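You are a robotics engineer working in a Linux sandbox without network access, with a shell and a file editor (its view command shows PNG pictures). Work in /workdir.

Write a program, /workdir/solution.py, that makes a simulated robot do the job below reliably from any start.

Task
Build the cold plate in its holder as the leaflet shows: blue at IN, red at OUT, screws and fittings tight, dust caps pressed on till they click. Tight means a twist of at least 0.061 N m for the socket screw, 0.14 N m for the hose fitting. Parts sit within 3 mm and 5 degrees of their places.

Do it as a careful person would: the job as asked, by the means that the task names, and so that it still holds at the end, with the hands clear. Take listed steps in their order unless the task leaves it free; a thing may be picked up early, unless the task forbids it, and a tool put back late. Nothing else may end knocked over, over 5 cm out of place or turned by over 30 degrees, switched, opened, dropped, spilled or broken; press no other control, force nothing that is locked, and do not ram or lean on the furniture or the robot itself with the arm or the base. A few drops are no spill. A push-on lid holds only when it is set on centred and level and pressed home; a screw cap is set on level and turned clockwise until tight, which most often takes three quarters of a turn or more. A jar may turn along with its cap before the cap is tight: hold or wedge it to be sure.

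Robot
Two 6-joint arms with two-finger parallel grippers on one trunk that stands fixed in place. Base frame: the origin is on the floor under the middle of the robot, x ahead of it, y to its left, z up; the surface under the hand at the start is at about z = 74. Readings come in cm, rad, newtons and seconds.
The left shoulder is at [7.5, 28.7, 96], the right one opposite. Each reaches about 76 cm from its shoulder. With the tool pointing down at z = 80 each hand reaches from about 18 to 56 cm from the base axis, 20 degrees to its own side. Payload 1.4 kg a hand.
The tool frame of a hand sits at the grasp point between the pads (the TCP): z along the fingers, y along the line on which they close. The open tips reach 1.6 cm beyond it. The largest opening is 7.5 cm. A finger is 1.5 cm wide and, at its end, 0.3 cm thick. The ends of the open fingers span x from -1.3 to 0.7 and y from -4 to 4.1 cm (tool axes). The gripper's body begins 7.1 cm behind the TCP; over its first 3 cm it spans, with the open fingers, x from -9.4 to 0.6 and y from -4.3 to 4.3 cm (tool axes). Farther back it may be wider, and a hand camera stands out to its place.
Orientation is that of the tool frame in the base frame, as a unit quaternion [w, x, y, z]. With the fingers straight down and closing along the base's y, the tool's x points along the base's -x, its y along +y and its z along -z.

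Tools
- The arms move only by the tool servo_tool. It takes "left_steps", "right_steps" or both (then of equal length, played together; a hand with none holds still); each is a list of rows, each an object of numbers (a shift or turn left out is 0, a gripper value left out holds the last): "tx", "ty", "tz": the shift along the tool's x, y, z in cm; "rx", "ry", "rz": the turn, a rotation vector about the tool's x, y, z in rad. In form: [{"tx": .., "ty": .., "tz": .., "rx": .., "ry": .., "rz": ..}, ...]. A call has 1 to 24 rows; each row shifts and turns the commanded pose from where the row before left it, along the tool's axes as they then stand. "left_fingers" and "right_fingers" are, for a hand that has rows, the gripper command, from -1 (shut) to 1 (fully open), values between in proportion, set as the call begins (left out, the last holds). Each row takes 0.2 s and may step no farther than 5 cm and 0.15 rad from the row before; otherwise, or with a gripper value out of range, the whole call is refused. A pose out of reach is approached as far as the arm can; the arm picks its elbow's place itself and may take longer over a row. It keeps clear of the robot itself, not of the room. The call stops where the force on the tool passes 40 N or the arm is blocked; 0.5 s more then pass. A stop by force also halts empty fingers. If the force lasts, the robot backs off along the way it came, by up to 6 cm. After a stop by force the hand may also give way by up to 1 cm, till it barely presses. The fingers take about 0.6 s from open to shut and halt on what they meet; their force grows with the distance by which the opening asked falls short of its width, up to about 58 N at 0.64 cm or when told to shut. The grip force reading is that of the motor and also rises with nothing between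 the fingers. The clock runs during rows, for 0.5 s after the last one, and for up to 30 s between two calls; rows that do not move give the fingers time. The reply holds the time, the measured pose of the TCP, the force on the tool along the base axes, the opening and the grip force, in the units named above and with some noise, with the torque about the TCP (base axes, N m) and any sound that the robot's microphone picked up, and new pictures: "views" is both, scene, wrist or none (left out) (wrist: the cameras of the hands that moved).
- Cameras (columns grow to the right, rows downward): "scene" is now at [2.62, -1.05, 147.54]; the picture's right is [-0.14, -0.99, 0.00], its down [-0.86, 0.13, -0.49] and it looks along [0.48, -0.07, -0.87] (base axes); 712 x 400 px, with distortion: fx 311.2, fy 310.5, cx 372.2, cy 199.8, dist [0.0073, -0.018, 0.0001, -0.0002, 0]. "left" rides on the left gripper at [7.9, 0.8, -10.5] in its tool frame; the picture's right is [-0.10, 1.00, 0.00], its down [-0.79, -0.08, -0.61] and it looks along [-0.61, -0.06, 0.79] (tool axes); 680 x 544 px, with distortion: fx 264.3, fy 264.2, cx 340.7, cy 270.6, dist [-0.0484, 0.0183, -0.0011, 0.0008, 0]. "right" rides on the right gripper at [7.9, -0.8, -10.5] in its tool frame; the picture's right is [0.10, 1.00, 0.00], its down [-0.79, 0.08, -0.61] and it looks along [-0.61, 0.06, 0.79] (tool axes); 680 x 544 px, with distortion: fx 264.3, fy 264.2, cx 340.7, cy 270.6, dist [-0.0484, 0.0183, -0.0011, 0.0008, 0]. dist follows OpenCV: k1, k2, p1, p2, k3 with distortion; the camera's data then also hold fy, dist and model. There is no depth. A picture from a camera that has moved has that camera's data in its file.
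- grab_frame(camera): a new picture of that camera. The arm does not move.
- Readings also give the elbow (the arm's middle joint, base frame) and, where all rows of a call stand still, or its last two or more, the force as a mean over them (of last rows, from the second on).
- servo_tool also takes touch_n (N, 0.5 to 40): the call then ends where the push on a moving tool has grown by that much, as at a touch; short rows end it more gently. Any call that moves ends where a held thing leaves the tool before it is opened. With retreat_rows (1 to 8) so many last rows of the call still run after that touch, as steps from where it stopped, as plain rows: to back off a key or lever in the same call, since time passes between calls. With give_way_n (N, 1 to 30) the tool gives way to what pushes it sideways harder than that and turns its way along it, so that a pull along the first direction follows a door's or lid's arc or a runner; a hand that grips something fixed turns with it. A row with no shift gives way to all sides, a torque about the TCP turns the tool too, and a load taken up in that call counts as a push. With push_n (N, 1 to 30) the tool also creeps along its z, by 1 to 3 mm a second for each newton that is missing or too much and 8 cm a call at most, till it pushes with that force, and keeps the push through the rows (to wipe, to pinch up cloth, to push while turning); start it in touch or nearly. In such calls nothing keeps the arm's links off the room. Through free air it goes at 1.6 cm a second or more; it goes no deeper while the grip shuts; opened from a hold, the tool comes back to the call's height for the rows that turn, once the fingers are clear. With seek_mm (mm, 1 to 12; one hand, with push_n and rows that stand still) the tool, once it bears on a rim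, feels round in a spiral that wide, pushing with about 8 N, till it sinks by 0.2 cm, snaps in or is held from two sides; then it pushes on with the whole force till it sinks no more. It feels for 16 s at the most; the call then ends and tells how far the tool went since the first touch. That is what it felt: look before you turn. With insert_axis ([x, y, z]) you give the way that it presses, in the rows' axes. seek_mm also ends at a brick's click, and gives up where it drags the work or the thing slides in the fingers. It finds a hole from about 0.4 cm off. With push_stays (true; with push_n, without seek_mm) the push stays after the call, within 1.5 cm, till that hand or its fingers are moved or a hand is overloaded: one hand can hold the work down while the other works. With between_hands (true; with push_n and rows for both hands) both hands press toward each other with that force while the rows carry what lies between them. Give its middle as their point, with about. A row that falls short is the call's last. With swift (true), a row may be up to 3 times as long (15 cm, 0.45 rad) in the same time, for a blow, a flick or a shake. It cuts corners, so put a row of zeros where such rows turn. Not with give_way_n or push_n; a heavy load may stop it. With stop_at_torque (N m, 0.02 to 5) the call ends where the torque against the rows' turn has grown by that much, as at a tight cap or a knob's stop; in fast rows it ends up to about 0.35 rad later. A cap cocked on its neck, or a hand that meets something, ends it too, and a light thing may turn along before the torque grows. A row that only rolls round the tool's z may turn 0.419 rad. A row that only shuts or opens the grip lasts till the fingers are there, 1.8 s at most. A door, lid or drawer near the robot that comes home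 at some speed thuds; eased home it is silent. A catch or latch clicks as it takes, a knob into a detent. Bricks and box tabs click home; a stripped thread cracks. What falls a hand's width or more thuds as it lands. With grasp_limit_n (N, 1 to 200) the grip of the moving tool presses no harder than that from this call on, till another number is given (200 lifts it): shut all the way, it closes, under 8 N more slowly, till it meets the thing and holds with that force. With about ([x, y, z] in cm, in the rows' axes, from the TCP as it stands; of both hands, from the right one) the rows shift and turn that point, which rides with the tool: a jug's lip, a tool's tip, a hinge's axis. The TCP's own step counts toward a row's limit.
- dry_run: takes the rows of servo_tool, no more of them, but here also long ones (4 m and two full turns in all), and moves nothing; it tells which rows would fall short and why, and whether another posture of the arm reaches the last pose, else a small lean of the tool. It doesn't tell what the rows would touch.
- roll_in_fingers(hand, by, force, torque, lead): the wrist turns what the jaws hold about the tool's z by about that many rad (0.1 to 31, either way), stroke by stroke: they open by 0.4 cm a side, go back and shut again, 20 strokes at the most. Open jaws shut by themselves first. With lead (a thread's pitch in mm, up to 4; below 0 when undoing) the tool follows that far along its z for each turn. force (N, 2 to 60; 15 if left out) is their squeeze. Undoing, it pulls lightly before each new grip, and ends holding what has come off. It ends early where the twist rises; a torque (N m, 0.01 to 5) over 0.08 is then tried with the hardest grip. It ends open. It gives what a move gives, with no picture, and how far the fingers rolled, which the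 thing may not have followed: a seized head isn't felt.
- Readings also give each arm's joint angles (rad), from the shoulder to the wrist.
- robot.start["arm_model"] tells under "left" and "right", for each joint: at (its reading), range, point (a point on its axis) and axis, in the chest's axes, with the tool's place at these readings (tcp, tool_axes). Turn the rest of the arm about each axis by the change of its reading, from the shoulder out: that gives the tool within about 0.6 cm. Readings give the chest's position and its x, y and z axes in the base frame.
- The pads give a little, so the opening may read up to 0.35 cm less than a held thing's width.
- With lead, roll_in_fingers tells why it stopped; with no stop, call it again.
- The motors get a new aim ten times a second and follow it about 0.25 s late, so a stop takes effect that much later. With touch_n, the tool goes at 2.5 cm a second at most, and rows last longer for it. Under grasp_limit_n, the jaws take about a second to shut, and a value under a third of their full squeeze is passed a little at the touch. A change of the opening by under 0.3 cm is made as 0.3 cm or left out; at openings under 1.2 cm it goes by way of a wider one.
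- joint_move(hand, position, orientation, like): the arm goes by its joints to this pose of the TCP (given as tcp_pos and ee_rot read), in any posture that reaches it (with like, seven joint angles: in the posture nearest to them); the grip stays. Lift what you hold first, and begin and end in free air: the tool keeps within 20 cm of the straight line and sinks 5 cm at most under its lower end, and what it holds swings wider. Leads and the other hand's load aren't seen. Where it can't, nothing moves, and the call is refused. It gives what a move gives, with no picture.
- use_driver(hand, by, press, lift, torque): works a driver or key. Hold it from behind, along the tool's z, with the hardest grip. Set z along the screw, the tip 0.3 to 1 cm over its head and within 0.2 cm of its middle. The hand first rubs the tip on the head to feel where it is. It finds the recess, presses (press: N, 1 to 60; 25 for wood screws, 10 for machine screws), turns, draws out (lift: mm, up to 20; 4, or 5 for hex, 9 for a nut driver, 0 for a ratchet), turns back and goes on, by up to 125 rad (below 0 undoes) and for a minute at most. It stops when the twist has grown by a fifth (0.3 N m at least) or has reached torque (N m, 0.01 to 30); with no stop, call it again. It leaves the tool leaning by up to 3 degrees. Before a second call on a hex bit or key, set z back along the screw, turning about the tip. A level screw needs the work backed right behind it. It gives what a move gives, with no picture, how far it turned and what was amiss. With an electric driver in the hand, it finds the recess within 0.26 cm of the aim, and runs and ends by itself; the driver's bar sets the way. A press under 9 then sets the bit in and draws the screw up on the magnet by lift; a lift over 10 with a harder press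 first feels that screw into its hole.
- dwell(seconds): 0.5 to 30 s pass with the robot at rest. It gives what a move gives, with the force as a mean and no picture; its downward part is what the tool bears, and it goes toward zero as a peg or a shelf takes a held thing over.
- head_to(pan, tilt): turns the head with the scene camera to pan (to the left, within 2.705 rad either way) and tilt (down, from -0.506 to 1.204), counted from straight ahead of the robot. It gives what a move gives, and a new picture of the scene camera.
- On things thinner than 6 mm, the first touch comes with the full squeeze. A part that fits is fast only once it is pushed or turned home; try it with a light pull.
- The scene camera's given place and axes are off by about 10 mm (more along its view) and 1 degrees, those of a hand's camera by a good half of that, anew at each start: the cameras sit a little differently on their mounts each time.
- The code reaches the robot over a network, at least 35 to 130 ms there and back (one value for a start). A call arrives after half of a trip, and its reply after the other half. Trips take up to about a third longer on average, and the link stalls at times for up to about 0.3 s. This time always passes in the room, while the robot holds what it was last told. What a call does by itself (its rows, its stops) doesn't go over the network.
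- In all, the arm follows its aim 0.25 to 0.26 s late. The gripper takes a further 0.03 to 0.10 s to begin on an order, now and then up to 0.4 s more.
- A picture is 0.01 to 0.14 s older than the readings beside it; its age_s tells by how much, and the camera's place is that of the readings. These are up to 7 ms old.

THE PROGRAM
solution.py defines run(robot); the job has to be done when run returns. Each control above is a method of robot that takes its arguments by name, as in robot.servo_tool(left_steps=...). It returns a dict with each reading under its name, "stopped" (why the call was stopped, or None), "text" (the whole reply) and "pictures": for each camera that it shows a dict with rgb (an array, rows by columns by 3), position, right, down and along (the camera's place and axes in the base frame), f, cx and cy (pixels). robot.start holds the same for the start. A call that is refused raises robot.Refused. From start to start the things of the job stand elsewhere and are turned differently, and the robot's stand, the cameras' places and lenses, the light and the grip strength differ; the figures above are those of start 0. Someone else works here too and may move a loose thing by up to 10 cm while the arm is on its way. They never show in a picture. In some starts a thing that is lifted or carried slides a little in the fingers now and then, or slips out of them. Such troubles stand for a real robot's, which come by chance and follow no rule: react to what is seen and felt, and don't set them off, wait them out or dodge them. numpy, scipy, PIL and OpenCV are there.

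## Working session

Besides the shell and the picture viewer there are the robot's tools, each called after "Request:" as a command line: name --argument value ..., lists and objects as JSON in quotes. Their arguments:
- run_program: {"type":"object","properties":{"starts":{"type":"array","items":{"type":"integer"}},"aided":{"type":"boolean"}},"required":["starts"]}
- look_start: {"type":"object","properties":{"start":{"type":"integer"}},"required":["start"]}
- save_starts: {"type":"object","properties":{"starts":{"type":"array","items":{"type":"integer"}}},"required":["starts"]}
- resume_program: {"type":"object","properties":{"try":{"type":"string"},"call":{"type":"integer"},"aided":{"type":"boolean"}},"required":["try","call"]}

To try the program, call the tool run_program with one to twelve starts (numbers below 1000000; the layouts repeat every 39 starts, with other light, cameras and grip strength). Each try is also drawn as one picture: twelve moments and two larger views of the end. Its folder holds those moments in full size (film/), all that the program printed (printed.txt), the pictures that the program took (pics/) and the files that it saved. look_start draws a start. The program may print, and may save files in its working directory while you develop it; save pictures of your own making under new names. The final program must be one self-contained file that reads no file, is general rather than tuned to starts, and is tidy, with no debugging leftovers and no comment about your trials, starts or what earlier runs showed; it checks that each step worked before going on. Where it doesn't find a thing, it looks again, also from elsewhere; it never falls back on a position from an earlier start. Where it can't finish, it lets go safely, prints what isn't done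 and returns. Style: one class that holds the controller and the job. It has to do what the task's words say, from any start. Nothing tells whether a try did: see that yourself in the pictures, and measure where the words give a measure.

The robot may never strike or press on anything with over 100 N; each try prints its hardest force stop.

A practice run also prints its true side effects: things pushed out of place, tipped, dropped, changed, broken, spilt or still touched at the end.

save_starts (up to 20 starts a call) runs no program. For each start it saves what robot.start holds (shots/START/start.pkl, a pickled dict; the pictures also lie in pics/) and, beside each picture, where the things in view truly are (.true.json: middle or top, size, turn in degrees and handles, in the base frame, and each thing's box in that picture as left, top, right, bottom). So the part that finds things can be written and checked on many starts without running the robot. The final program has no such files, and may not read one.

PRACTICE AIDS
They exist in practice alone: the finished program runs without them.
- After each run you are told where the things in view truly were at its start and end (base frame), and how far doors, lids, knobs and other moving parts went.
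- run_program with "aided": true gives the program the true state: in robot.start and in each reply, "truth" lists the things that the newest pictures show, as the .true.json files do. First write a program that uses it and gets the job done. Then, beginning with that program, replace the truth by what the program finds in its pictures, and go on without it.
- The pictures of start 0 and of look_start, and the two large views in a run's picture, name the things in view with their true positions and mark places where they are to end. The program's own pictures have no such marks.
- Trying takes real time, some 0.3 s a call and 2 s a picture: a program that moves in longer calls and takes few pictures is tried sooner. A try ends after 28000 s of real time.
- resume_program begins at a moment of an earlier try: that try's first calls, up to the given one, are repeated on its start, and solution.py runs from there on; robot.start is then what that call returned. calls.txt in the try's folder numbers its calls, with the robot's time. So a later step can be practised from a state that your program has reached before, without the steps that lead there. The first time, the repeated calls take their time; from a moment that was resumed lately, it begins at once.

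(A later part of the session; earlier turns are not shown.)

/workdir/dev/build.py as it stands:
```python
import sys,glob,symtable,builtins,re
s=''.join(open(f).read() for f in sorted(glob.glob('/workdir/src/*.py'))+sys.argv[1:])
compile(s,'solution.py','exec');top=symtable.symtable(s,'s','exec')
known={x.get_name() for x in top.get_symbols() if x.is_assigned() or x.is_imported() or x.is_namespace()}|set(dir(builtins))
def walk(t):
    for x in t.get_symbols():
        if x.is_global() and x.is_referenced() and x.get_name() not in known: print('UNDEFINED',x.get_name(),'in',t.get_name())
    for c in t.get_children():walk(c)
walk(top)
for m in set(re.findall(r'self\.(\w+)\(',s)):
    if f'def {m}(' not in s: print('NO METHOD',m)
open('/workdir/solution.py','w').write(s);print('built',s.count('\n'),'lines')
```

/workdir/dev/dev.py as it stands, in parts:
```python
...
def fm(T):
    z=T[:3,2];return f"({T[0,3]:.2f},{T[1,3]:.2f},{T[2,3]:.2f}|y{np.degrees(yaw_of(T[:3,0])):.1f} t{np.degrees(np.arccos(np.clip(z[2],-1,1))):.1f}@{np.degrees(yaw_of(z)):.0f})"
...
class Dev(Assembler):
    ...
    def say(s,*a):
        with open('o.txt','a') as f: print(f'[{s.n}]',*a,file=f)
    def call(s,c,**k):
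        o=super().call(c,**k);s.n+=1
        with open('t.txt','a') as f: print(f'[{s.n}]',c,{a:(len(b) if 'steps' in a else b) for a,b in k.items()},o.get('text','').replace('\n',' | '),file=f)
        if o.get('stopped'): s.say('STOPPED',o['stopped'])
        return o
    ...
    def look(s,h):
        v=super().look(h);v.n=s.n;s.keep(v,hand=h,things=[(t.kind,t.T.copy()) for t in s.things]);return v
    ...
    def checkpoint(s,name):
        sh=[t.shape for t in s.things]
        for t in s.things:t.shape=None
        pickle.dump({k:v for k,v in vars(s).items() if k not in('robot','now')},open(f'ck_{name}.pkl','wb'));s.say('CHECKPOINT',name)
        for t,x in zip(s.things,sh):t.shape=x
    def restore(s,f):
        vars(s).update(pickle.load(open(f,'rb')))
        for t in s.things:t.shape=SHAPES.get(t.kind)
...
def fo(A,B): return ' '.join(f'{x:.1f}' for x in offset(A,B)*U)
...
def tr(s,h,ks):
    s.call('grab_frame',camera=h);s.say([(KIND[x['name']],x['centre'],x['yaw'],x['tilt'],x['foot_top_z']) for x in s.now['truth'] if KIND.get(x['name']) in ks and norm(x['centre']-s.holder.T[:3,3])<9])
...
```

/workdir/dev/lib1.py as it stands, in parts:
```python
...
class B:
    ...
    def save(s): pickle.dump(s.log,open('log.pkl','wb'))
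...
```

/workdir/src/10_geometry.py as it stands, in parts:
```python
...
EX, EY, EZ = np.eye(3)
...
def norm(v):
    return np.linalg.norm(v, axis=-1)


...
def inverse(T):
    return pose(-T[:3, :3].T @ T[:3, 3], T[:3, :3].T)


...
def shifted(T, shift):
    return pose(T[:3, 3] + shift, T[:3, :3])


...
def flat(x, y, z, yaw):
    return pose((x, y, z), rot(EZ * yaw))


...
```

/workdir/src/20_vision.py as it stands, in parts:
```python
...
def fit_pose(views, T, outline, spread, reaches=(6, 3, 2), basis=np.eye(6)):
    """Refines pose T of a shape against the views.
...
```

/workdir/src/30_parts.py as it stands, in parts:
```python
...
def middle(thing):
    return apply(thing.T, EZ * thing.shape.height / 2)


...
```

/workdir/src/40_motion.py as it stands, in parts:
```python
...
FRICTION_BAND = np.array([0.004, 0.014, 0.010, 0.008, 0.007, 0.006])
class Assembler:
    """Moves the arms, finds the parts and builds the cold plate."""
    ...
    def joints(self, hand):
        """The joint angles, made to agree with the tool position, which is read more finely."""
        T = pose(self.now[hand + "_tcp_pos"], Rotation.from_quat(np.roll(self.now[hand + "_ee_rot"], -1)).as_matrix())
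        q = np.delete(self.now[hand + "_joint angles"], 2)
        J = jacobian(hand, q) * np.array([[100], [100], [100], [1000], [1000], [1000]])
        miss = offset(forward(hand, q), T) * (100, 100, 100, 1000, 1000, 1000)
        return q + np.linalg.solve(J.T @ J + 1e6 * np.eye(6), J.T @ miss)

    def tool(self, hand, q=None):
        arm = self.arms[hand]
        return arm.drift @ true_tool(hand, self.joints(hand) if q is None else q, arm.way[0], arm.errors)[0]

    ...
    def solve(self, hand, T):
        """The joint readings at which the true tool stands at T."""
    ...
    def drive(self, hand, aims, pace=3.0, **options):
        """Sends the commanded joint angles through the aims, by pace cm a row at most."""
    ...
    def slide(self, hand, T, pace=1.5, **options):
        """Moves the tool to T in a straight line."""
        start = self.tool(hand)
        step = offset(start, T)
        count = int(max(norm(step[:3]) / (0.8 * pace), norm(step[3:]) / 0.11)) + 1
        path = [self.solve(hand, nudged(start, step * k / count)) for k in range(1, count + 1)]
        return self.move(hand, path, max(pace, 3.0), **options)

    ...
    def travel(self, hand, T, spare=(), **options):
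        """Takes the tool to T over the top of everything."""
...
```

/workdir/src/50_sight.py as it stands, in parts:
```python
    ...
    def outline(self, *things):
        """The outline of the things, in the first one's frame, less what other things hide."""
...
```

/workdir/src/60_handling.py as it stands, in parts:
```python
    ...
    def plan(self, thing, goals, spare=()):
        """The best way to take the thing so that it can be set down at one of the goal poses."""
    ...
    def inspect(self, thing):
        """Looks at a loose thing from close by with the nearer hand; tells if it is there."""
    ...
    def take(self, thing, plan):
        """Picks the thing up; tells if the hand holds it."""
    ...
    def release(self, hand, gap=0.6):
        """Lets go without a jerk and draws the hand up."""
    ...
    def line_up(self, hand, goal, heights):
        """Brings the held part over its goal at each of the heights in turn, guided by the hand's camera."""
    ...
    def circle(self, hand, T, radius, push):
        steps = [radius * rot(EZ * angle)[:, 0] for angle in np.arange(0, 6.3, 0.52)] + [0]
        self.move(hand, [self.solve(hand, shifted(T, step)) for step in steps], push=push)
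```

Request:
resume_program --try "022_start8" --call 198 --aided true

```text
start 8: the program ran to its end; ended at 294 s after 65 calls; force stops 0; side effects: none; picture: runs/023_start8/film.png
truly, at the start (base frame, cm): copper base plate middle [50.7, 30.4, 74.9], turned -98.0 degrees; skived fin insert middle [40.9, 43.5, 74.6], turned -27.0 degrees; skived fin insert middle [47.0, 16.9, 74.6], turned 69.0 degrees; fibre gasket middle [41.5, 26.0, 75.8], turned -90.0 degrees; manifold block middle [52.4, 47.2, 74.8], turned -88.0 degrees; socket screw middle [48.3, -8.0, 75.7], turned 18.0 degrees; socket screw middle [40.3, 12.6, 74.3], turned -170.0 degrees; socket screw middle [40.5, -11.5, 75.7], turned -90.0 degrees; socket screw middle [45.2, -22.8, 74.3], turned -157.0 degrees; hose fitting middle [41.4, 5.9, 75.1], turned -20.0 degrees; dust cap middle [61.5, 4.9, 74.7], turned -122.0 degrees; hose fitting middle [55.7, -13.1, 75.1], turned 156.0 degrees; dust cap middle [54.0, -7.3, 74.7], turned 116.0 degrees; hex driver middle [50.1, -24.1, 80.9], turned -90.0 degrees; cold plate leaflet middle [72.3, 30.8, 87.3], turned -86.0 degrees
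truly, at the end (base frame, cm): copper base plate middle [53.5, 8.0, 75.7], turned 90.0 degrees; skived fin insert middle [53.5, 5.9, 76.0], turned -91.0 degrees; skived fin insert middle [53.5, 10.0, 76.0], turned 90.0 degrees; fibre gasket middle [53.5, 7.9, 75.7], turned -90.0 degrees; manifold block middle [53.5, 7.9, 76.6], turned -90.0 degrees; socket screw middle [48.3, -8.0, 75.7], turned 18.0 degrees; socket screw middle [40.3, 12.6, 74.3], turned -170.0 degrees; socket screw middle [45.2, -22.8, 74.3], turned -157.0 degrees; hose fitting middle [41.4, 5.9, 75.1], turned -20.0 degrees; dust cap middle [61.5, 4.9, 74.7], turned -122.0 degrees; hose fitting middle [55.7, -13.1, 75.1], turned 156.0 degrees; dust cap middle [54.0, -7.3, 74.7], turned 116.0 degrees; cold plate leaflet middle [72.3, 30.8, 87.3], turned -86.0 degrees; hex driver middle [50.1, -24.1, 80.9], turned -90.0 degrees; fansink leaflet middle [75.6, -15.0, 87.3], turned 90.0 degrees
```

```bash
cd /workdir && cat runs/023_start8/o.txt | cut -c1-200
```

```text
[200] match gasket 0.94 n338 d -1.7 0.6 0.3 -0.0 0.0 -0.0
[200] plan gasket left hd-90 lean31 m7.73 goal(53.53,7.98,75.55|y-90.1 t0.0@0)
[203] match gasket 0.87 n338 d -1.4 0.7 -0.1 0.5 0.1 0.0
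[206] match gasket 0.75 n338 d 0.0 0.1 -1.1 0.1 0.1 -0.0
[207] settle True 0 calls -0.1 0.3 -0.8 0.0 -0.1 -0.1
[210] take True w5.55
[212] anchor 1.8 0.4 1.5 -0.0 -0.1 -0.0
[212] grasp True 0.66 n299 -0.1 0.1 0.0 0.1 0.0 0.2
[218] settle True 5 calls -0.0 0.5 -0.0 0.0 0.3 0.2
[219] anchor 1.6 0.9 0.4 -0.1 -0.1 0.1
[219] grasp True 0.75 n299 -0.0 0.0 0.0 0.0 -0.1 -0.0
[220] settle True 0 calls 0.4 -0.1 0.7 -0.0 -0.0 -0.0
[222] lower 0.28 2 calls
[227] anchor 0.3 0.2 -0.4 -0.0 -0.1 0.0
[227] match gasket 0.83 n285 d 0.3 -0.4 -0.3 0.0 0.1 -0.0
[228] [('gasket', [53.5, 8.0, 75.7], -90.0, 0, [75.6, 75.8])]
[228] CHECKPOINT gasket
[230] match manifold 0.96 n364 d -1.7 0.9 1.2 0.1 -0.0 -0.4
[230] plan manifold left hd-88 lean10 m7.11 goal(53.53,7.98,75.75|y-90.1 t0.0@0)
[233] match manifold 0.92 n364 d -1.8 0.1 -0.3 0.4 0.1 0.3
[236] match manifold 0.92 n364 d -0.1 0.5 -0.5 0.2 0.1 0.0
[237] settle True 0 calls 0.2 -0.3 -0.4 -0.1 0.1 -0.0
[240] take True w5.59
[242] anchor 0.2 0.5 -0.4 -0.0 -0.0 -0.0
[242] grasp True 0.82 n320 -0.2 -0.0 -0.2 0.0 0.0 0.1
[253] settle False 10 calls 0.8 -1.3 3.1 0.2 -0.5 -0.1
[254] anchor 1.3 0.6 0.9 -0.0 -0.0 -0.0
[254] grasp True 0.85 n320 -0.1 0.0 -0.0 0.1 -0.0 0.0
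[256] settle True 1 calls -0.4 -0.2 -0.8 -0.1 0.2 -0.1
[257] lower -0.04 1 calls
[262] anchor 0.1 -1.0 0.0 -0.0 0.0 -0.0
[262] match manifold 0.94 n364 d -0.0 -0.4 -0.0 0.2 -0.0 0.1
[263] [('manifold', [53.5, 7.9, 76.6], -90.0, 0, [75.8, 77.4])]
[263] CHECKPOINT manifold
```

```bash
cd /workdir && cat > dev/e8.py <<'EOF'
def main(s):
    s.restore('/workdir/runs/023_start8/ck_manifold.pkl')
    M=[t for t in s.things if t.kind=='manifold'][0]
    s.say([(fm(t.T)) for t in s.things if t.kind=='screw'])
    t=min([t for t in s.things if t.kind=='screw'],key=lambda t:norm(middle(t)-(40.5,-11.5,75.7)))
    s.inspect(t)
    goals=[M.T@flat(4.8,-2,1.6,y) for y in np.arange(0,6.28,.3)]
    s.say(fm(goals[0]))
    t0=time.process_time();p=s.plan(t,goals,[x for x in s.things if x.fitted]+[s.holder]);h=p.hand;a=s.arms[h];s.say(time.process_time()-t0)
    assert s.take(t,p)
    s.travel(h,shifted(p.goal,2*EZ)@inverse(s.arms[h].grasp))
    rep=lambda w:(s.say(w,fo(p.goal,s.tool(h)@a.grasp),s.now[h+'_wrist_force']),tr(s,h,['screw']))
    s.line_up(h,p.goal,(.6,.3));rep('lined')
    s.checkpoint('over')
    T=p.goal@inverse(a.grasp)
    s.slide(h,shifted(T,-.2*EZ),.25,push=0);rep('down')
    for r,F in((.1,2),(.2,2),(.3,2)):
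        z=s.tool(h)[2,3]-T[2,3]
        if z<-.35:break
        s.circle(h,shifted(T,z*EZ),r,F);rep((r,F))
    s.slide(h,shifted(s.tool(h),-.6*EZ),.25,push=0);rep('in')
    s.release(h);tr(s,h,['screw']);t.T=shifted(p.goal,-1.8*EZ);t.fitted=True
    s.look(h)
    s.checkpoint('in')
EOF
python dev/build.py dev/dev.py dev/e8.py
```

```text
built 1128 lines
```

Request:
resume_program --try "023_start8" --call 263 --aided true

```text
start 8: the program ran to its end; ended at 344 s after 40 calls; force stops 0; side effects: none; picture: runs/024_start8/film.png
truly, at the start (base frame, cm): copper base plate middle [50.7, 30.4, 74.9], turned -98.0 degrees; skived fin insert middle [40.9, 43.5, 74.6], turned -27.0 degrees; skived fin insert middle [47.0, 16.9, 74.6], turned 69.0 degrees; fibre gasket middle [41.5, 26.0, 75.8], turned -90.0 degrees; manifold block middle [52.4, 47.2, 74.8], turned -88.0 degrees; socket screw middle [48.3, -8.0, 75.7], turned 18.0 degrees; socket screw middle [40.3, 12.6, 74.3], turned -170.0 degrees; socket screw middle [40.5, -11.5, 75.7], turned -90.0 degrees; socket screw middle [45.2, -22.8, 74.3], turned -157.0 degrees; hose fitting middle [41.4, 5.9, 75.1], turned -20.0 degrees; dust cap middle [61.5, 4.9, 74.7], turned -122.0 degrees; hose fitting middle [55.7, -13.1, 75.1], turned 156.0 degrees; dust cap middle [54.0, -7.3, 74.7], turned 116.0 degrees; hex driver middle [50.1, -24.1, 80.9], turned -90.0 degrees; cold plate leaflet middle [72.3, 30.8, 87.3], turned -86.0 degrees
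truly, at the end (base frame, cm): copper base plate middle [53.5, 8.0, 75.7], turned 90.0 degrees; skived fin insert middle [53.5, 5.9, 76.0], turned -91.0 degrees; skived fin insert middle [53.5, 10.0, 76.0], turned 90.0 degrees; fibre gasket middle [53.5, 7.9, 75.7], turned -90.0 degrees; manifold block middle [53.5, 7.9, 76.6], turned -90.0 degrees; socket screw middle [48.3, -8.0, 75.7], turned 18.0 degrees; socket screw middle [40.3, 12.6, 74.3], turned -170.0 degrees; socket screw middle [51.8, 3.5, 78.8], turned -47.0 degrees; socket screw middle [45.2, -22.8, 74.3], turned -157.0 degrees; hose fitting middle [41.4, 5.9, 75.1], turned -20.0 degrees; dust cap middle [61.5, 4.9, 74.7], turned -122.0 degrees; hose fitting middle [55.7, -13.1, 75.1], turned 156.0 degrees; dust cap middle [54.0, -7.3, 74.7], turned 116.0 degrees; hex driver middle [50.1, -24.1, 80.9], turned -90.0 degrees; fansink leaflet middle [75.6, -15.0, 87.3], turned 90.0 degrees; cold plate leaflet middle [72.3, 30.8, 87.3], turned -86.0 degrees
```

```bash
cd /workdir && cat runs/024_start8/o.txt | cut -c1-200
```

```text
[263] ['(48.30,-8.00,74.35|y18.0 t0.0@0)', '(41.62,12.83,74.18|y-170.0 t85.0@-170)', '(40.50,-11.50,74.35|y-90.0 t0.0@0)', '(46.44,-22.27,74.18|y-157.0 t85.0@-157)']
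[266] match screw 0.60 n60 d 1.6 0.6 -0.0 -0.0 0.0 146.1
[266] (51.52,3.18,77.35|y-90.1 t0.0@0)
[266] plan screw right hd-0 lean31 m7.01 goal(51.52,3.18,77.35|y99.0 t0.0@0)
[266] 5.258392705
[269] match screw 0.42 n75 d -3.5 -0.7 0.0 -0.0 0.0 -0.0
[272] match screw 0.53 n79 d 0.1 0.2 -0.2 0.0 0.0 -0.0
[274] settle True 1 calls -0.6 0.1 -0.6 -0.2 0.1 0.1
[277] take True w0.68
[279] anchor 0.6 -0.7 0.4 0.0 -0.1 -0.1
[279] grasp True 0.75 n44 -0.0 0.0 -0.0 -0.0 -0.0 0.0
[282] settle True 2 calls -0.0 -0.0 0.1 -0.5 -0.0 -0.1
[283] anchor 0.1 -0.1 0.6 0.1 -0.1 -0.1
[283] grasp True 0.77 n44 -0.0 0.0 -0.0 -0.0 -0.0 0.0
[287] settle True 3 calls -0.1 0.5 0.5 -0.3 0.2 0.2
[287] lined -0.2 0.3 3.4 -0.3 0.2 0.2 [-4.2, -3.7, -0.3]
[288] [('screw', [51.6, 3.3, 79.0], -47.0, 1, [77.6, 80.4])]
[288] CHECKPOINT over
[289] down 1.1 1.3 1.0 0.1 -0.2 0.2 [-0.1, 0.8, 1.6]
[290] [('screw', [51.7, 3.4, 78.8], -47.0, 1, [77.4, 80.1])]
[291] (0.1, 2) 1.7 0.5 1.5 0.2 -0.1 -0.1 [1.3, 1.2, 1.1]
[292] [('screw', [51.7, 3.3, 78.7], -47.0, 1, [77.4, 80.1])]
[293] (0.2, 2) 0.9 1.3 1.4 0.0 -0.1 0.1 [-0.7, -1.1, -0.6]
[294] [('screw', [51.7, 3.4, 78.8], -47.0, 1, [77.4, 80.1])]
[295] (0.3, 2) 0.9 2.4 1.6 0.1 -0.0 0.1 [2.5, 1.3, 1.7]
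[296] [('screw', [51.7, 3.5, 78.7], -47.0, 1, [77.4, 80.1])]
[297] in 1.2 2.7 0.4 0.2 -0.1 0.1 [-1.9, -2.3, 2.5]
[298] [('screw', [51.8, 3.5, 78.8], -47.0, 1, [77.4, 80.1])]
[302] [('screw', [51.8, 3.5, 78.8], -47.0, 0, [77.4, 80.1])]
[303] CHECKPOINT in
```

```bash
cd /workdir && cat > dev/e9.py <<'EOF'
def main(s):
    s.restore('/workdir/runs/024_start8/ck_over.pkl');h='right';a=s.arms[h]
    s.slide(h,shifted(s.tool(h),5*EZ))
    L=[]
    def go(aim,n=1):
        s.drive(h,[aim]*n);L.append(np.r_[a.aim,s.joints(h),s.now[h+'_wrist_force'],s.now[h+'_ft_torque']])
    q0=s.joints(h)+a.sag;B=FRICTION_BAND;sg=np.array([1,-1,1,1,1,1])
    ks=list(np.arange(0,2.01,.125))+list(np.arange(1,-.5,-.5))+list(np.arange(-.25,-2.01,-.125))+[-2,-2,-1,-.5]+list(np.arange(-.25,2.01,.25))+[2,2,-2,-2,2,2,-1,1,-1.5,1.5,-3,3]
    for k in ks: go(q0+k*B*sg)
    for c in (0,.5,-.5,0):
        s.drive(h,[q0+c*B+k*B*(-1)**i for i,k in enumerate(np.linspace(1.7,.6,12)) for _ in (0,1)]);go(q0+c*B)
    np.save('L.npy',L)
EOF
python dev/build.py dev/dev.py dev/e9.py
```

```text
built 1116 lines
```

Request:
resume_program --try "024_start8" --call 288 --aided true

```text
start 8: the program ran to its end; ended at 409 s after 74 calls; force stops 0; side effects: cp screw2 is still touched; picture: runs/025_start8/film.png
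truly, at the start (base frame, cm): copper base plate middle [50.7, 30.4, 74.9], turned -98.0 degrees; skived fin insert middle [40.9, 43.5, 74.6], turned -27.0 degrees; skived fin insert middle [47.0, 16.9, 74.6], turned 69.0 degrees; fibre gasket middle [41.5, 26.0, 75.8], turned -90.0 degrees; manifold block middle [52.4, 47.2, 74.8], turned -88.0 degrees; socket screw middle [48.3, -8.0, 75.7], turned 18.0 degrees; socket screw middle [40.3, 12.6, 74.3], turned -170.0 degrees; socket screw middle [40.5, -11.5, 75.7], turned -90.0 degrees; socket screw middle [45.2, -22.8, 74.3], turned -157.0 degrees; hose fitting middle [41.4, 5.9, 75.1], turned -20.0 degrees; dust cap middle [61.5, 4.9, 74.7], turned -122.0 degrees; hose fitting middle [55.7, -13.1, 75.1], turned 156.0 degrees; dust cap middle [54.0, -7.3, 74.7], turned 116.0 degrees; hex driver middle [50.1, -24.1, 80.9], turned -90.0 degrees; cold plate leaflet middle [72.3, 30.8, 87.3], turned -86.0 degrees
truly, at the end (base frame, cm): copper base plate middle [53.5, 8.0, 75.7], turned 90.0 degrees; skived fin insert middle [53.5, 5.9, 76.0], turned -91.0 degrees; skived fin insert middle [53.5, 10.0, 76.0], turned 90.0 degrees; fibre gasket middle [53.5, 7.9, 75.7], turned -90.0 degrees; manifold block middle [53.5, 7.9, 76.6], turned -90.0 degrees; socket screw middle [48.3, -8.0, 75.7], turned 18.0 degrees; socket screw middle [40.3, 12.6, 74.3], turned -170.0 degrees; socket screw middle [52.0, 3.4, 84.3], turned -47.0 degrees; socket screw middle [45.2, -22.8, 74.3], turned -157.0 degrees; hose fitting middle [41.4, 5.9, 75.1], turned -20.0 degrees; dust cap middle [61.5, 4.9, 74.7], turned -122.0 degrees; hose fitting middle [55.7, -13.1, 75.1], turned 156.0 degrees; dust cap middle [54.0, -7.3, 74.7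], turned 116.0 degrees; hex driver middle [50.1, -24.1, 80.9], turned -90.0 degrees; fansink leaflet middle [75.6, -15.0, 87.3], turned 90.0 degrees; cold plate leaflet middle [72.3, 30.8, 87.3], turned -86.0 degrees
```

```bash
cd /workdir && cat runs/025_start8/o.txt | cut -c1-200; python -c "
import numpy as np
L=np.load('runs/025_start8/L.npy');A=(L[:,:6]-L[0,:6])*1e3;Q=(L[:,6:12]-L[0,:6])*1e3
for a,q in zip(A,Q): print(' | '.join(f'{x:5.1f} {y:5.1f} {x-y:5.1f}' for x,y in zip(a,q)))
"
```

```text
  0.0   2.9  -2.9 |   0.0   8.3  -8.3 |   0.0   2.5  -2.5 |   0.0  -0.3   0.3 |   0.0   1.3  -1.3 |   0.0   2.3  -2.3
  0.5   1.2  -0.7 |  -1.8   7.4  -9.2 |   1.2   2.7  -1.4 |   1.0  -0.2   1.2 |   0.9  -0.1   1.0 |   0.8   1.5  -0.8
  1.0   1.1  -0.1 |  -3.5   7.3 -10.8 |   2.5   2.8  -0.3 |   2.0  -0.1   2.1 |   1.7  -0.1   1.9 |   1.5   1.4   0.1
  1.5   3.9  -2.4 |  -5.2   8.6 -13.8 |   3.7   7.7  -4.0 |   3.0   0.1   2.9 |   2.6  -0.6   3.2 |   2.3   2.4  -0.1
  2.0   2.2  -0.2 |  -7.0   7.9 -14.9 |   5.0   7.6  -2.6 |   4.0   1.2   2.8 |   3.5   1.1   2.4 |   3.0   2.3   0.7
  2.5   1.9   0.6 |  -8.8   7.9 -16.7 |   6.3   7.6  -1.4 |   5.0   1.2   3.8 |   4.4  -0.1   4.5 |   3.8   1.2   2.6
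  3.0   3.5  -0.5 | -10.5   7.2 -17.7 |   7.5   7.3   0.2 |   6.0   1.5   4.5 |   5.2   0.5   4.7 |   4.5   2.2   2.3
  3.5   1.4   2.1 | -12.2   6.1 -18.3 |   8.8   7.9   0.8 |   7.0   1.1   5.9 |   6.1  -0.7   6.9 |   5.3   1.1   4.1
  4.0   5.9  -1.9 | -14.0   3.2 -17.2 |  10.0  10.8  -0.8 |   8.0   4.0   4.0 |   7.0   4.8   2.2 |   6.0   2.6   3.4
  4.5   4.2   0.3 | -15.8   2.1 -17.8 |  11.2  11.3  -0.0 |   9.0   7.7   1.3 |   7.9   5.1   2.8 |   6.8   1.7   5.1
  5.0   4.2   0.8 | -17.5   0.8 -18.3 |  12.5  11.0   1.5 |  10.0   7.6   2.4 |   8.8   4.2   4.5 |   7.5   2.0   5.5
  5.5   4.2   1.3 | -19.2   1.2 -20.5 |  13.7  10.9   2.8 |  11.0   8.0   3.0 |   9.6   4.2   5.4 |   8.2   2.0   6.3
  6.0   4.2   1.8 | -21.0   0.9 -21.9 |  15.0  11.4   3.6 |  12.0   7.7   4.3 |  10.5   4.2   6.3 |   9.0   2.0   7.0
  6.5   5.1   1.4 | -22.8  -2.9 -19.9 |  16.3  11.8   4.5 |  13.0   7.9   5.1 |  11.4   6.1   5.3 |   9.7   2.9   6.9
  7.0   5.1   1.9 | -24.5  -2.7 -21.8 |  17.5  11.8   5.7 |  14.0   7.8   6.2 |  12.3   6.1   6.2 |  10.5   2.9   7.6
  7.5   5.1   2.4 | -26.2  -8.6 -17.6 |  18.8  18.8  -0.0 |  15.0   8.3   6.7 |  13.1   5.8   7.3 |  11.2   3.0   8.3
  8.0   5.7   2.3 | -28.0  -8.9 -19.1 |  20.0  18.6   1.4 |  16.0   8.4   7.6 |  14.0   6.4   7.6 |  12.0   3.2   8.8
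  4.0   3.2   0.8 | -14.0  -8.7  -5.3 |  10.0  19.7  -9.7 |   8.0   7.2   0.8 |   7.0   4.6   2.4 |   6.0   2.4   3.6
  2.0   0.7   1.3 |  -7.0  -8.4   1.4 |   5.0  13.4  -8.4 |   4.0   6.4  -2.4 |   3.5   3.9  -0.4 |   3.0   1.0   2.0
  0.0   1.7  -1.7 |   0.0  -8.9   8.9 |   0.0  13.2 -13.2 |   0.0  -4.4   4.4 |   0.0   5.4  -5.4 |   0.0   2.6  -2.6
 -1.0   1.7  -2.7 |   3.5  -8.4  11.9 |  -2.5  13.3 -15.8 |  -2.0  -4.7   2.7 |  -1.7   5.4  -7.2 |  -1.5   2.6  -4.1
 -1.5   1.7  -3.2 |   5.2  -8.6  13.8 |  -3.7  13.2 -17.0 |  -3.0  -4.6   1.6 |  -2.6   5.4  -8.0 |  -2.3   2.6  -4.9
 -2.0   1.1  -3.1 |   7.0  -7.4  14.4 |  -5.0   9.2 -14.2 |  -4.0  -3.6  -0.4 |  -3.5   4.4  -7.9 |  -3.0   1.7  -4.7
 -2.5   1.4  -3.9 |   8.8  -7.4  16.1 |  -6.3   9.2 -15.5 |  -5.0  -3.6  -1.4 |  -4.4   4.5  -8.9 |  -3.8   2.8  -6.5
 -3.0   1.3  -4.3 |  10.5  -7.4  17.9 |  -7.5   9.0 -16.5 |  -6.0  -3.7  -2.3 |  -5.2   4.5  -9.8 |  -4.5   2.7  -7.2
 -3.5   0.5  -4.0 |  12.2  -2.4  14.6 |  -8.8   2.9 -11.6 |  -7.0  -4.5  -2.5 |  -6.1   3.8  -9.9 |  -5.3   1.3  -6.5
 -4.0   0.7  -4.7 |  14.0  -2.3  16.3 | -10.0   2.7 -12.7 |  -8.0  -4.7  -3.3 |  -7.0   4.8 -11.8 |  -6.0   1.4  -7.4
 -4.5  -1.1  -3.4 |  15.8   0.4  15.4 | -11.2   2.3 -13.6 |  -9.0 -11.5   2.5 |  -7.9  -4.1  -3.8 |  -6.8  -0.9  -5.9
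 -5.0  -1.1  -3.9 |  17.5   0.3  17.2 | -12.5   2.0 -14.5 | -10.0 -11.5   1.5 |  -8.8  -4.1  -4.6 |  -7.5  -0.9  -6.6
 -5.5  -1.1  -4.4 |  19.2   3.0  16.3 | -13.7   2.5 -16.2 | -11.0 -13.1   2.1 |  -9.6  -4.5  -5.1 |  -8.2  -1.7  -6.5
 -6.0  -1.1  -4.9 |  21.0   3.2  17.8 | -15.0   1.5 -16.5 | -12.0 -12.3   0.3 | -10.5  -4.5  -6.0 |  -9.0  -1.7  -7.3
 -6.5  -1.6  -4.9 |  22.8   8.2  14.6 | -16.3  -0.9 -15.4 | -13.0 -13.1   0.1 | -11.4  -3.4  -7.9 |  -9.7  -0.9  -8.8
 -7.0  -1.7  -5.3 |  24.5   8.1  16.4 | -17.5  -1.1 -16.4 | -14.0 -13.2  -0.8 | -12.3  -3.4  -8.8 | -10.5  -1.0  -9.5
 -7.5  -1.9  -5.6 |  26.2  10.9  15.4 | -18.8  -2.8 -15.9 | -15.0 -13.3  -1.7 | -13.1  -3.7  -9.4 | -11.2  -1.0 -10.2
 -8.0  -1.9  -6.1 |  28.0  10.7  17.3 | -20.0  -2.8 -17.2 | -16.0 -13.8  -2.2 | -14.0  -3.4 -10.6 | -12.0  -1.1 -10.9
 -8.0  -2.1  -5.9 |  28.0  11.2  16.8 | -20.0  -3.8 -16.2 | -16.0 -13.0  -3.0 | -14.0  -3.5 -10.5 | -12.0  -1.2 -10.8
 -8.0  -2.2  -5.8 |  28.0  11.2  16.8 | -20.0  -4.0 -16.0 | -16.0 -13.1  -2.9 | -14.0  -3.5 -10.5 | -12.0  -1.3 -10.7
 -4.0  -2.1  -1.9 |  14.0  10.8   3.2 | -10.0  -4.7  -5.3 |  -8.0 -11.8   3.8 |  -7.0  -3.5  -3.5 |  -6.0  -1.2  -4.8
 -2.0  -1.3  -0.7 |   7.0  10.7  -3.7 |  -5.0  -4.6  -0.4 |  -4.0 -11.1   7.1 |  -3.5  -2.6  -0.9 |  -3.0  -0.8  -2.2
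 -1.0   1.0  -2.0 |   3.5  10.9  -7.4 |  -2.5  -2.7   0.2 |  -2.0  -9.1   7.1 |  -1.7  -1.9   0.1 |  -1.5  -0.9  -0.6
  0.0   0.3  -0.3 |   0.0  10.8 -10.8 |   0.0   2.5  -2.5 |   0.0  -2.4   2.4 |   0.0  -2.1   2.1 |   0.0  -0.5   0.5
  1.0  -2.1   3.1 |  -3.5   9.3 -12.8 |   2.5   3.4  -0.9 |   2.0  -2.0   4.0 |   1.7  -3.2   5.0 |   1.5  -0.7   2.2
  2.0   0.7   1.3 |  -7.0   9.5 -16.5 |   5.0   3.3   1.7 |   4.0  -1.5   5.5 |   3.5  -2.1   5.6 |   3.0  -0.3   3.3
  3.0   2.5   0.5 | -10.5   9.4 -19.9 |   7.5   2.4   5.1 |   6.0  -0.2   6.2 |   5.2   2.8   2.5 |   4.5   0.9   3.6
  4.0   2.4   1.6 | -14.0   6.7 -20.7 |  10.0   7.4   2.6 |   8.0   0.3   7.7 |   7.0   3.5   3.5 |   6.0   1.0   5.0
  5.0   3.5   1.5 | -17.5   6.4 -23.9 |  12.5   7.0   5.5 |  10.0   1.0   9.0 |   8.8   4.0   4.8 |   7.5   2.4   5.1
  6.0   3.6   2.4 | -21.0   0.7 -21.7 |  15.0   9.8   5.2 |  12.0   1.1  10.9 |  10.5   3.3   7.2 |   9.0   2.3   6.7
  7.0   2.7   4.3 | -24.5   0.7 -25.2 |  17.5   9.9   7.6 |  14.0  18.7  -4.7 |  12.3   2.2  10.0 |  10.5   4.6   5.9
  8.0   3.6   4.4 | -28.0  -1.3 -26.7 |  20.0   9.5  10.5 |  16.0  18.8  -2.8 |  14.0   3.6  10.4 |  12.0   3.8   8.2
  8.0   3.8   4.2 | -28.0  -1.5 -26.5 |  20.0   9.8  10.2 |  16.0  19.1  -3.1 |  14.0   3.6  10.4 |  12.0   3.8   8.2
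  8.0   3.8   4.2 | -28.0  -1.5 -26.5 |  20.0   9.8  10.2 |  16.0  19.1  -3.1 |  14.0   3.6  10.4 |  12.0   3.8   8.2
 -8.0  -2.0  -6.0 |  28.0   7.3  20.7 | -20.0  -3.5 -16.5 | -16.0 -14.6  -1.4 | -14.0  -8.9  -5.1 | -12.0  -2.5  -9.5
 -8.0  -2.2  -5.8 |  28.0   7.4  20.6 | -20.0  -4.6 -15.4 | -16.0 -13.7  -2.3 | -14.0  -8.9  -5.1 | -12.0  -2.6  -9.4
  8.0   3.5   4.5 | -28.0  -3.9 -24.1 |  20.0  18.5   1.5 |  16.0   7.7   8.3 |  14.0   9.7   4.3 |  12.0   8.9   3.1
  8.0   4.0   4.0 | -28.0  -6.5 -21.5 |  20.0  19.9   0.1 |  16.0   7.5   8.5 |  14.0   9.7   4.3 |  12.0   9.1   2.9
 -4.0  -2.1  -1.9 |  14.0  -1.9  15.9 | -10.0  -4.3  -5.7 |  -8.0  -3.5  -4.5 |  -7.0  -4.2  -2.8 |  -6.0  -1.3  -4.7
  4.0   3.6   0.4 | -14.0  -3.1 -10.9 |  10.0  14.1  -4.1 |   8.0   2.9   5.1 |   7.0   1.1   5.9 |   6.0   2.7   3.3
 -6.0  -2.2  -3.8 |  21.0   2.5  18.5 | -15.0  -2.7 -12.3 | -12.0  -4.5  -7.5 | -10.5  -6.0  -4.5 |  -9.0  -3.2  -5.8
  6.0   4.0   2.0 | -21.0   2.1 -23.1 |  15.0   4.8  10.2 |  12.0   9.8   2.2 |  10.5   3.0   7.5 |   9.0   4.4   4.6
-12.0  -3.1  -8.9 |  42.0  26.8  15.2 | -30.0 -24.0  -6.0 | -24.0 -18.4  -5.6 | -21.0 -14.2  -6.8 | -18.0 -11.4  -6.6
 12.0   4.1   7.9 | -42.0 -12.7 -29.3 |  30.0  16.6  13.4 |  24.0  26.2  -2.2 |  21.0  14.6   6.4 |  18.0  10.1   7.9
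  0.0   0.4  -0.4 |   0.0   3.7  -3.7 |   0.0  -6.4   6.4 |   0.0   7.9  -7.9 |   0.0   1.1  -1.1 |   0.0  -1.2   1.2
  2.0   2.0   0.0 |   7.0  15.7  -8.7 |   5.0  -0.3   5.3 |   4.0   8.6  -4.6 |   3.5   3.1   0.4 |   3.0   7.0  -4.0
 -2.0   1.9  -3.9 |  -7.0   1.0  -8.0 |  -5.0  -9.8   4.8 |  -4.0  -4.6   0.6 |  -3.5  -3.5  -0.0 |  -3.0  -2.8  -0.2
  0.0   1.5  -1.5 |   0.0   5.4  -5.4 |   0.0  -9.8   9.8 |   0.0   7.2  -7.2 |   0.0  -0.9   0.9 |   0.0   2.6  -2.6cat: runs/025_start8/o.txt: No such file or directory
```

```bash
cd /workdir && cat > dev/e9.py <<'EOF'
def main(s):
    s.restore('/workdir/runs/024_start8/ck_over.pkl');h='right';a=s.arms[h]
    s.slide(h,shifted(s.tool(h),5*EZ-3*EX))
    L=[];M=[t for t in s.things if t.kind=='manifold'][0];ol=s.outline(s.holder,M)
    def go(aim,n=1):
        s.drive(h,[aim]*n);s.call('dwell',seconds=.5);v=Assembler.look(s,h);f=fit_pose([v],s.holder.T,ol,(1,1,1,.1,.1,.1),(8,4,2,2,2))
        q=s.joints(h);w=a.way[0];qt=s.solve(h,s.holder.T@inverse(f.T)@v.tool)
        L.append(np.r_[a.aim,q,qt,f.score])
    q0=s.joints(h)+a.sag;B=np.array([8,17,12,8,8,8])*1e-3;sg=np.array([1,-1,1,1,1,1])
    ks=list(np.arange(0,3.01,.25))+list(np.arange(2,-3.01,-.25))+list(np.arange(-2,2.01,.25))
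    for k in ks: go(q0+k*B*sg)
    np.save('L.npy',L)
EOF
python dev/build.py dev/dev.py dev/e9.py
```

```text
built 1116 lines
```

Request:
resume_program --try "024_start8" --call 288 --aided true

```text
start 8: the program ran to its end; ended at 430 s after 154 calls; force stops 0; side effects: cp screw2 is still touched; picture: runs/026_start8/film.png
truly, at the start (base frame, cm): copper base plate middle [50.7, 30.4, 74.9], turned -98.0 degrees; skived fin insert middle [40.9, 43.5, 74.6], turned -27.0 degrees; skived fin insert middle [47.0, 16.9, 74.6], turned 69.0 degrees; fibre gasket middle [41.5, 26.0, 75.8], turned -90.0 degrees; manifold block middle [52.4, 47.2, 74.8], turned -88.0 degrees; socket screw middle [48.3, -8.0, 75.7], turned 18.0 degrees; socket screw middle [40.3, 12.6, 74.3], turned -170.0 degrees; socket screw middle [40.5, -11.5, 75.7], turned -90.0 degrees; socket screw middle [45.2, -22.8, 74.3], turned -157.0 degrees; hose fitting middle [41.4, 5.9, 75.1], turned -20.0 degrees; dust cap middle [61.5, 4.9, 74.7], turned -122.0 degrees; hose fitting middle [55.7, -13.1, 75.1], turned 156.0 degrees; dust cap middle [54.0, -7.3, 74.7], turned 116.0 degrees; hex driver middle [50.1, -24.1, 80.9], turned -90.0 degrees; cold plate leaflet middle [72.3, 30.8, 87.3], turned -86.0 degrees
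truly, at the end (base frame, cm): copper base plate middle [53.5, 8.0, 75.7], turned 90.0 degrees; skived fin insert middle [53.5, 5.9, 76.0], turned -91.0 degrees; fibre gasket middle [53.5, 7.9, 75.7], turned -90.0 degrees; manifold block middle [53.5, 7.9, 76.6], turned -90.0 degrees; socket screw middle [40.3, 12.6, 74.3], turned -170.0 degrees; socket screw middle [48.4, 3.2, 84.3], turned -47.0 degrees; socket screw middle [45.2, -22.8, 74.3], turned -157.0 degrees; hose fitting middle [41.4, 5.9, 75.1], turned -20.0 degrees; dust cap middle [61.5, 4.9, 74.7], turned -122.0 degrees; hose fitting middle [55.7, -13.1, 75.1], turned 156.0 degrees; dust cap middle [54.0, -7.3, 74.7], turned 116.0 degrees; hex driver middle [50.1, -24.1, 80.9], turned -90.0 degrees; fansink leaflet middle [75.6, -15.0, 87.3], turned 90.0 degrees; cold plate leaflet middle [72.3, 30.8, 87.3], turned -86.0 degrees
```

```bash
cd /workdir && cat runs/026_start8/o.txt | cut -c1-200; cat > /tmp/p.py <<'EOF'
import numpy as np,cv2,sys
L=np.load(sys.argv[1]);A=(L[:,:6]-L[0,:6])*1e3;Q=(L[:,6:12]-L[0,:6])*1e3;T=(L[:,12:18]-L[0,:6])*1e3
print(L[:,18].min())
im=np.full((800,1200,3),255,np.uint8)
for j in range(6):
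    o=np.array([200+400*(j%3),200+400*(j//3)]);sc=180/np.abs(A[:,j]).max()
    for g in range(-60,61,10):
        if abs(g*sc)<195: cv2.line(im,(o[0]-190,int(o[1]-g*sc)),(o[0]+190,int(o[1]-g*sc)),(220,)*3);cv2.line(im,(int(o[0]+g*sc),o[1]-190),(int(o[0]+g*sc),o[1]+190),(220,)*3)
    for Y,c in((Q,(255,0,0)),(T,(0,0,255))):
        p=(o+np.c_[A[:,j],-Y[:,j]]*sc).astype(np.int32);cv2.polylines(im,[p],False,c,1,cv2.LINE_AA)
        for x in p:cv2.circle(im,tuple(map(int,x)),2,c,-1)
cv2.imwrite('/tmp/a.png',im)
EOF
python /tmp/p.py runs/026_start8/L.npy
```

```text
0.9109288819738169cat: runs/026_start8/o.txt: No such file or directory
```

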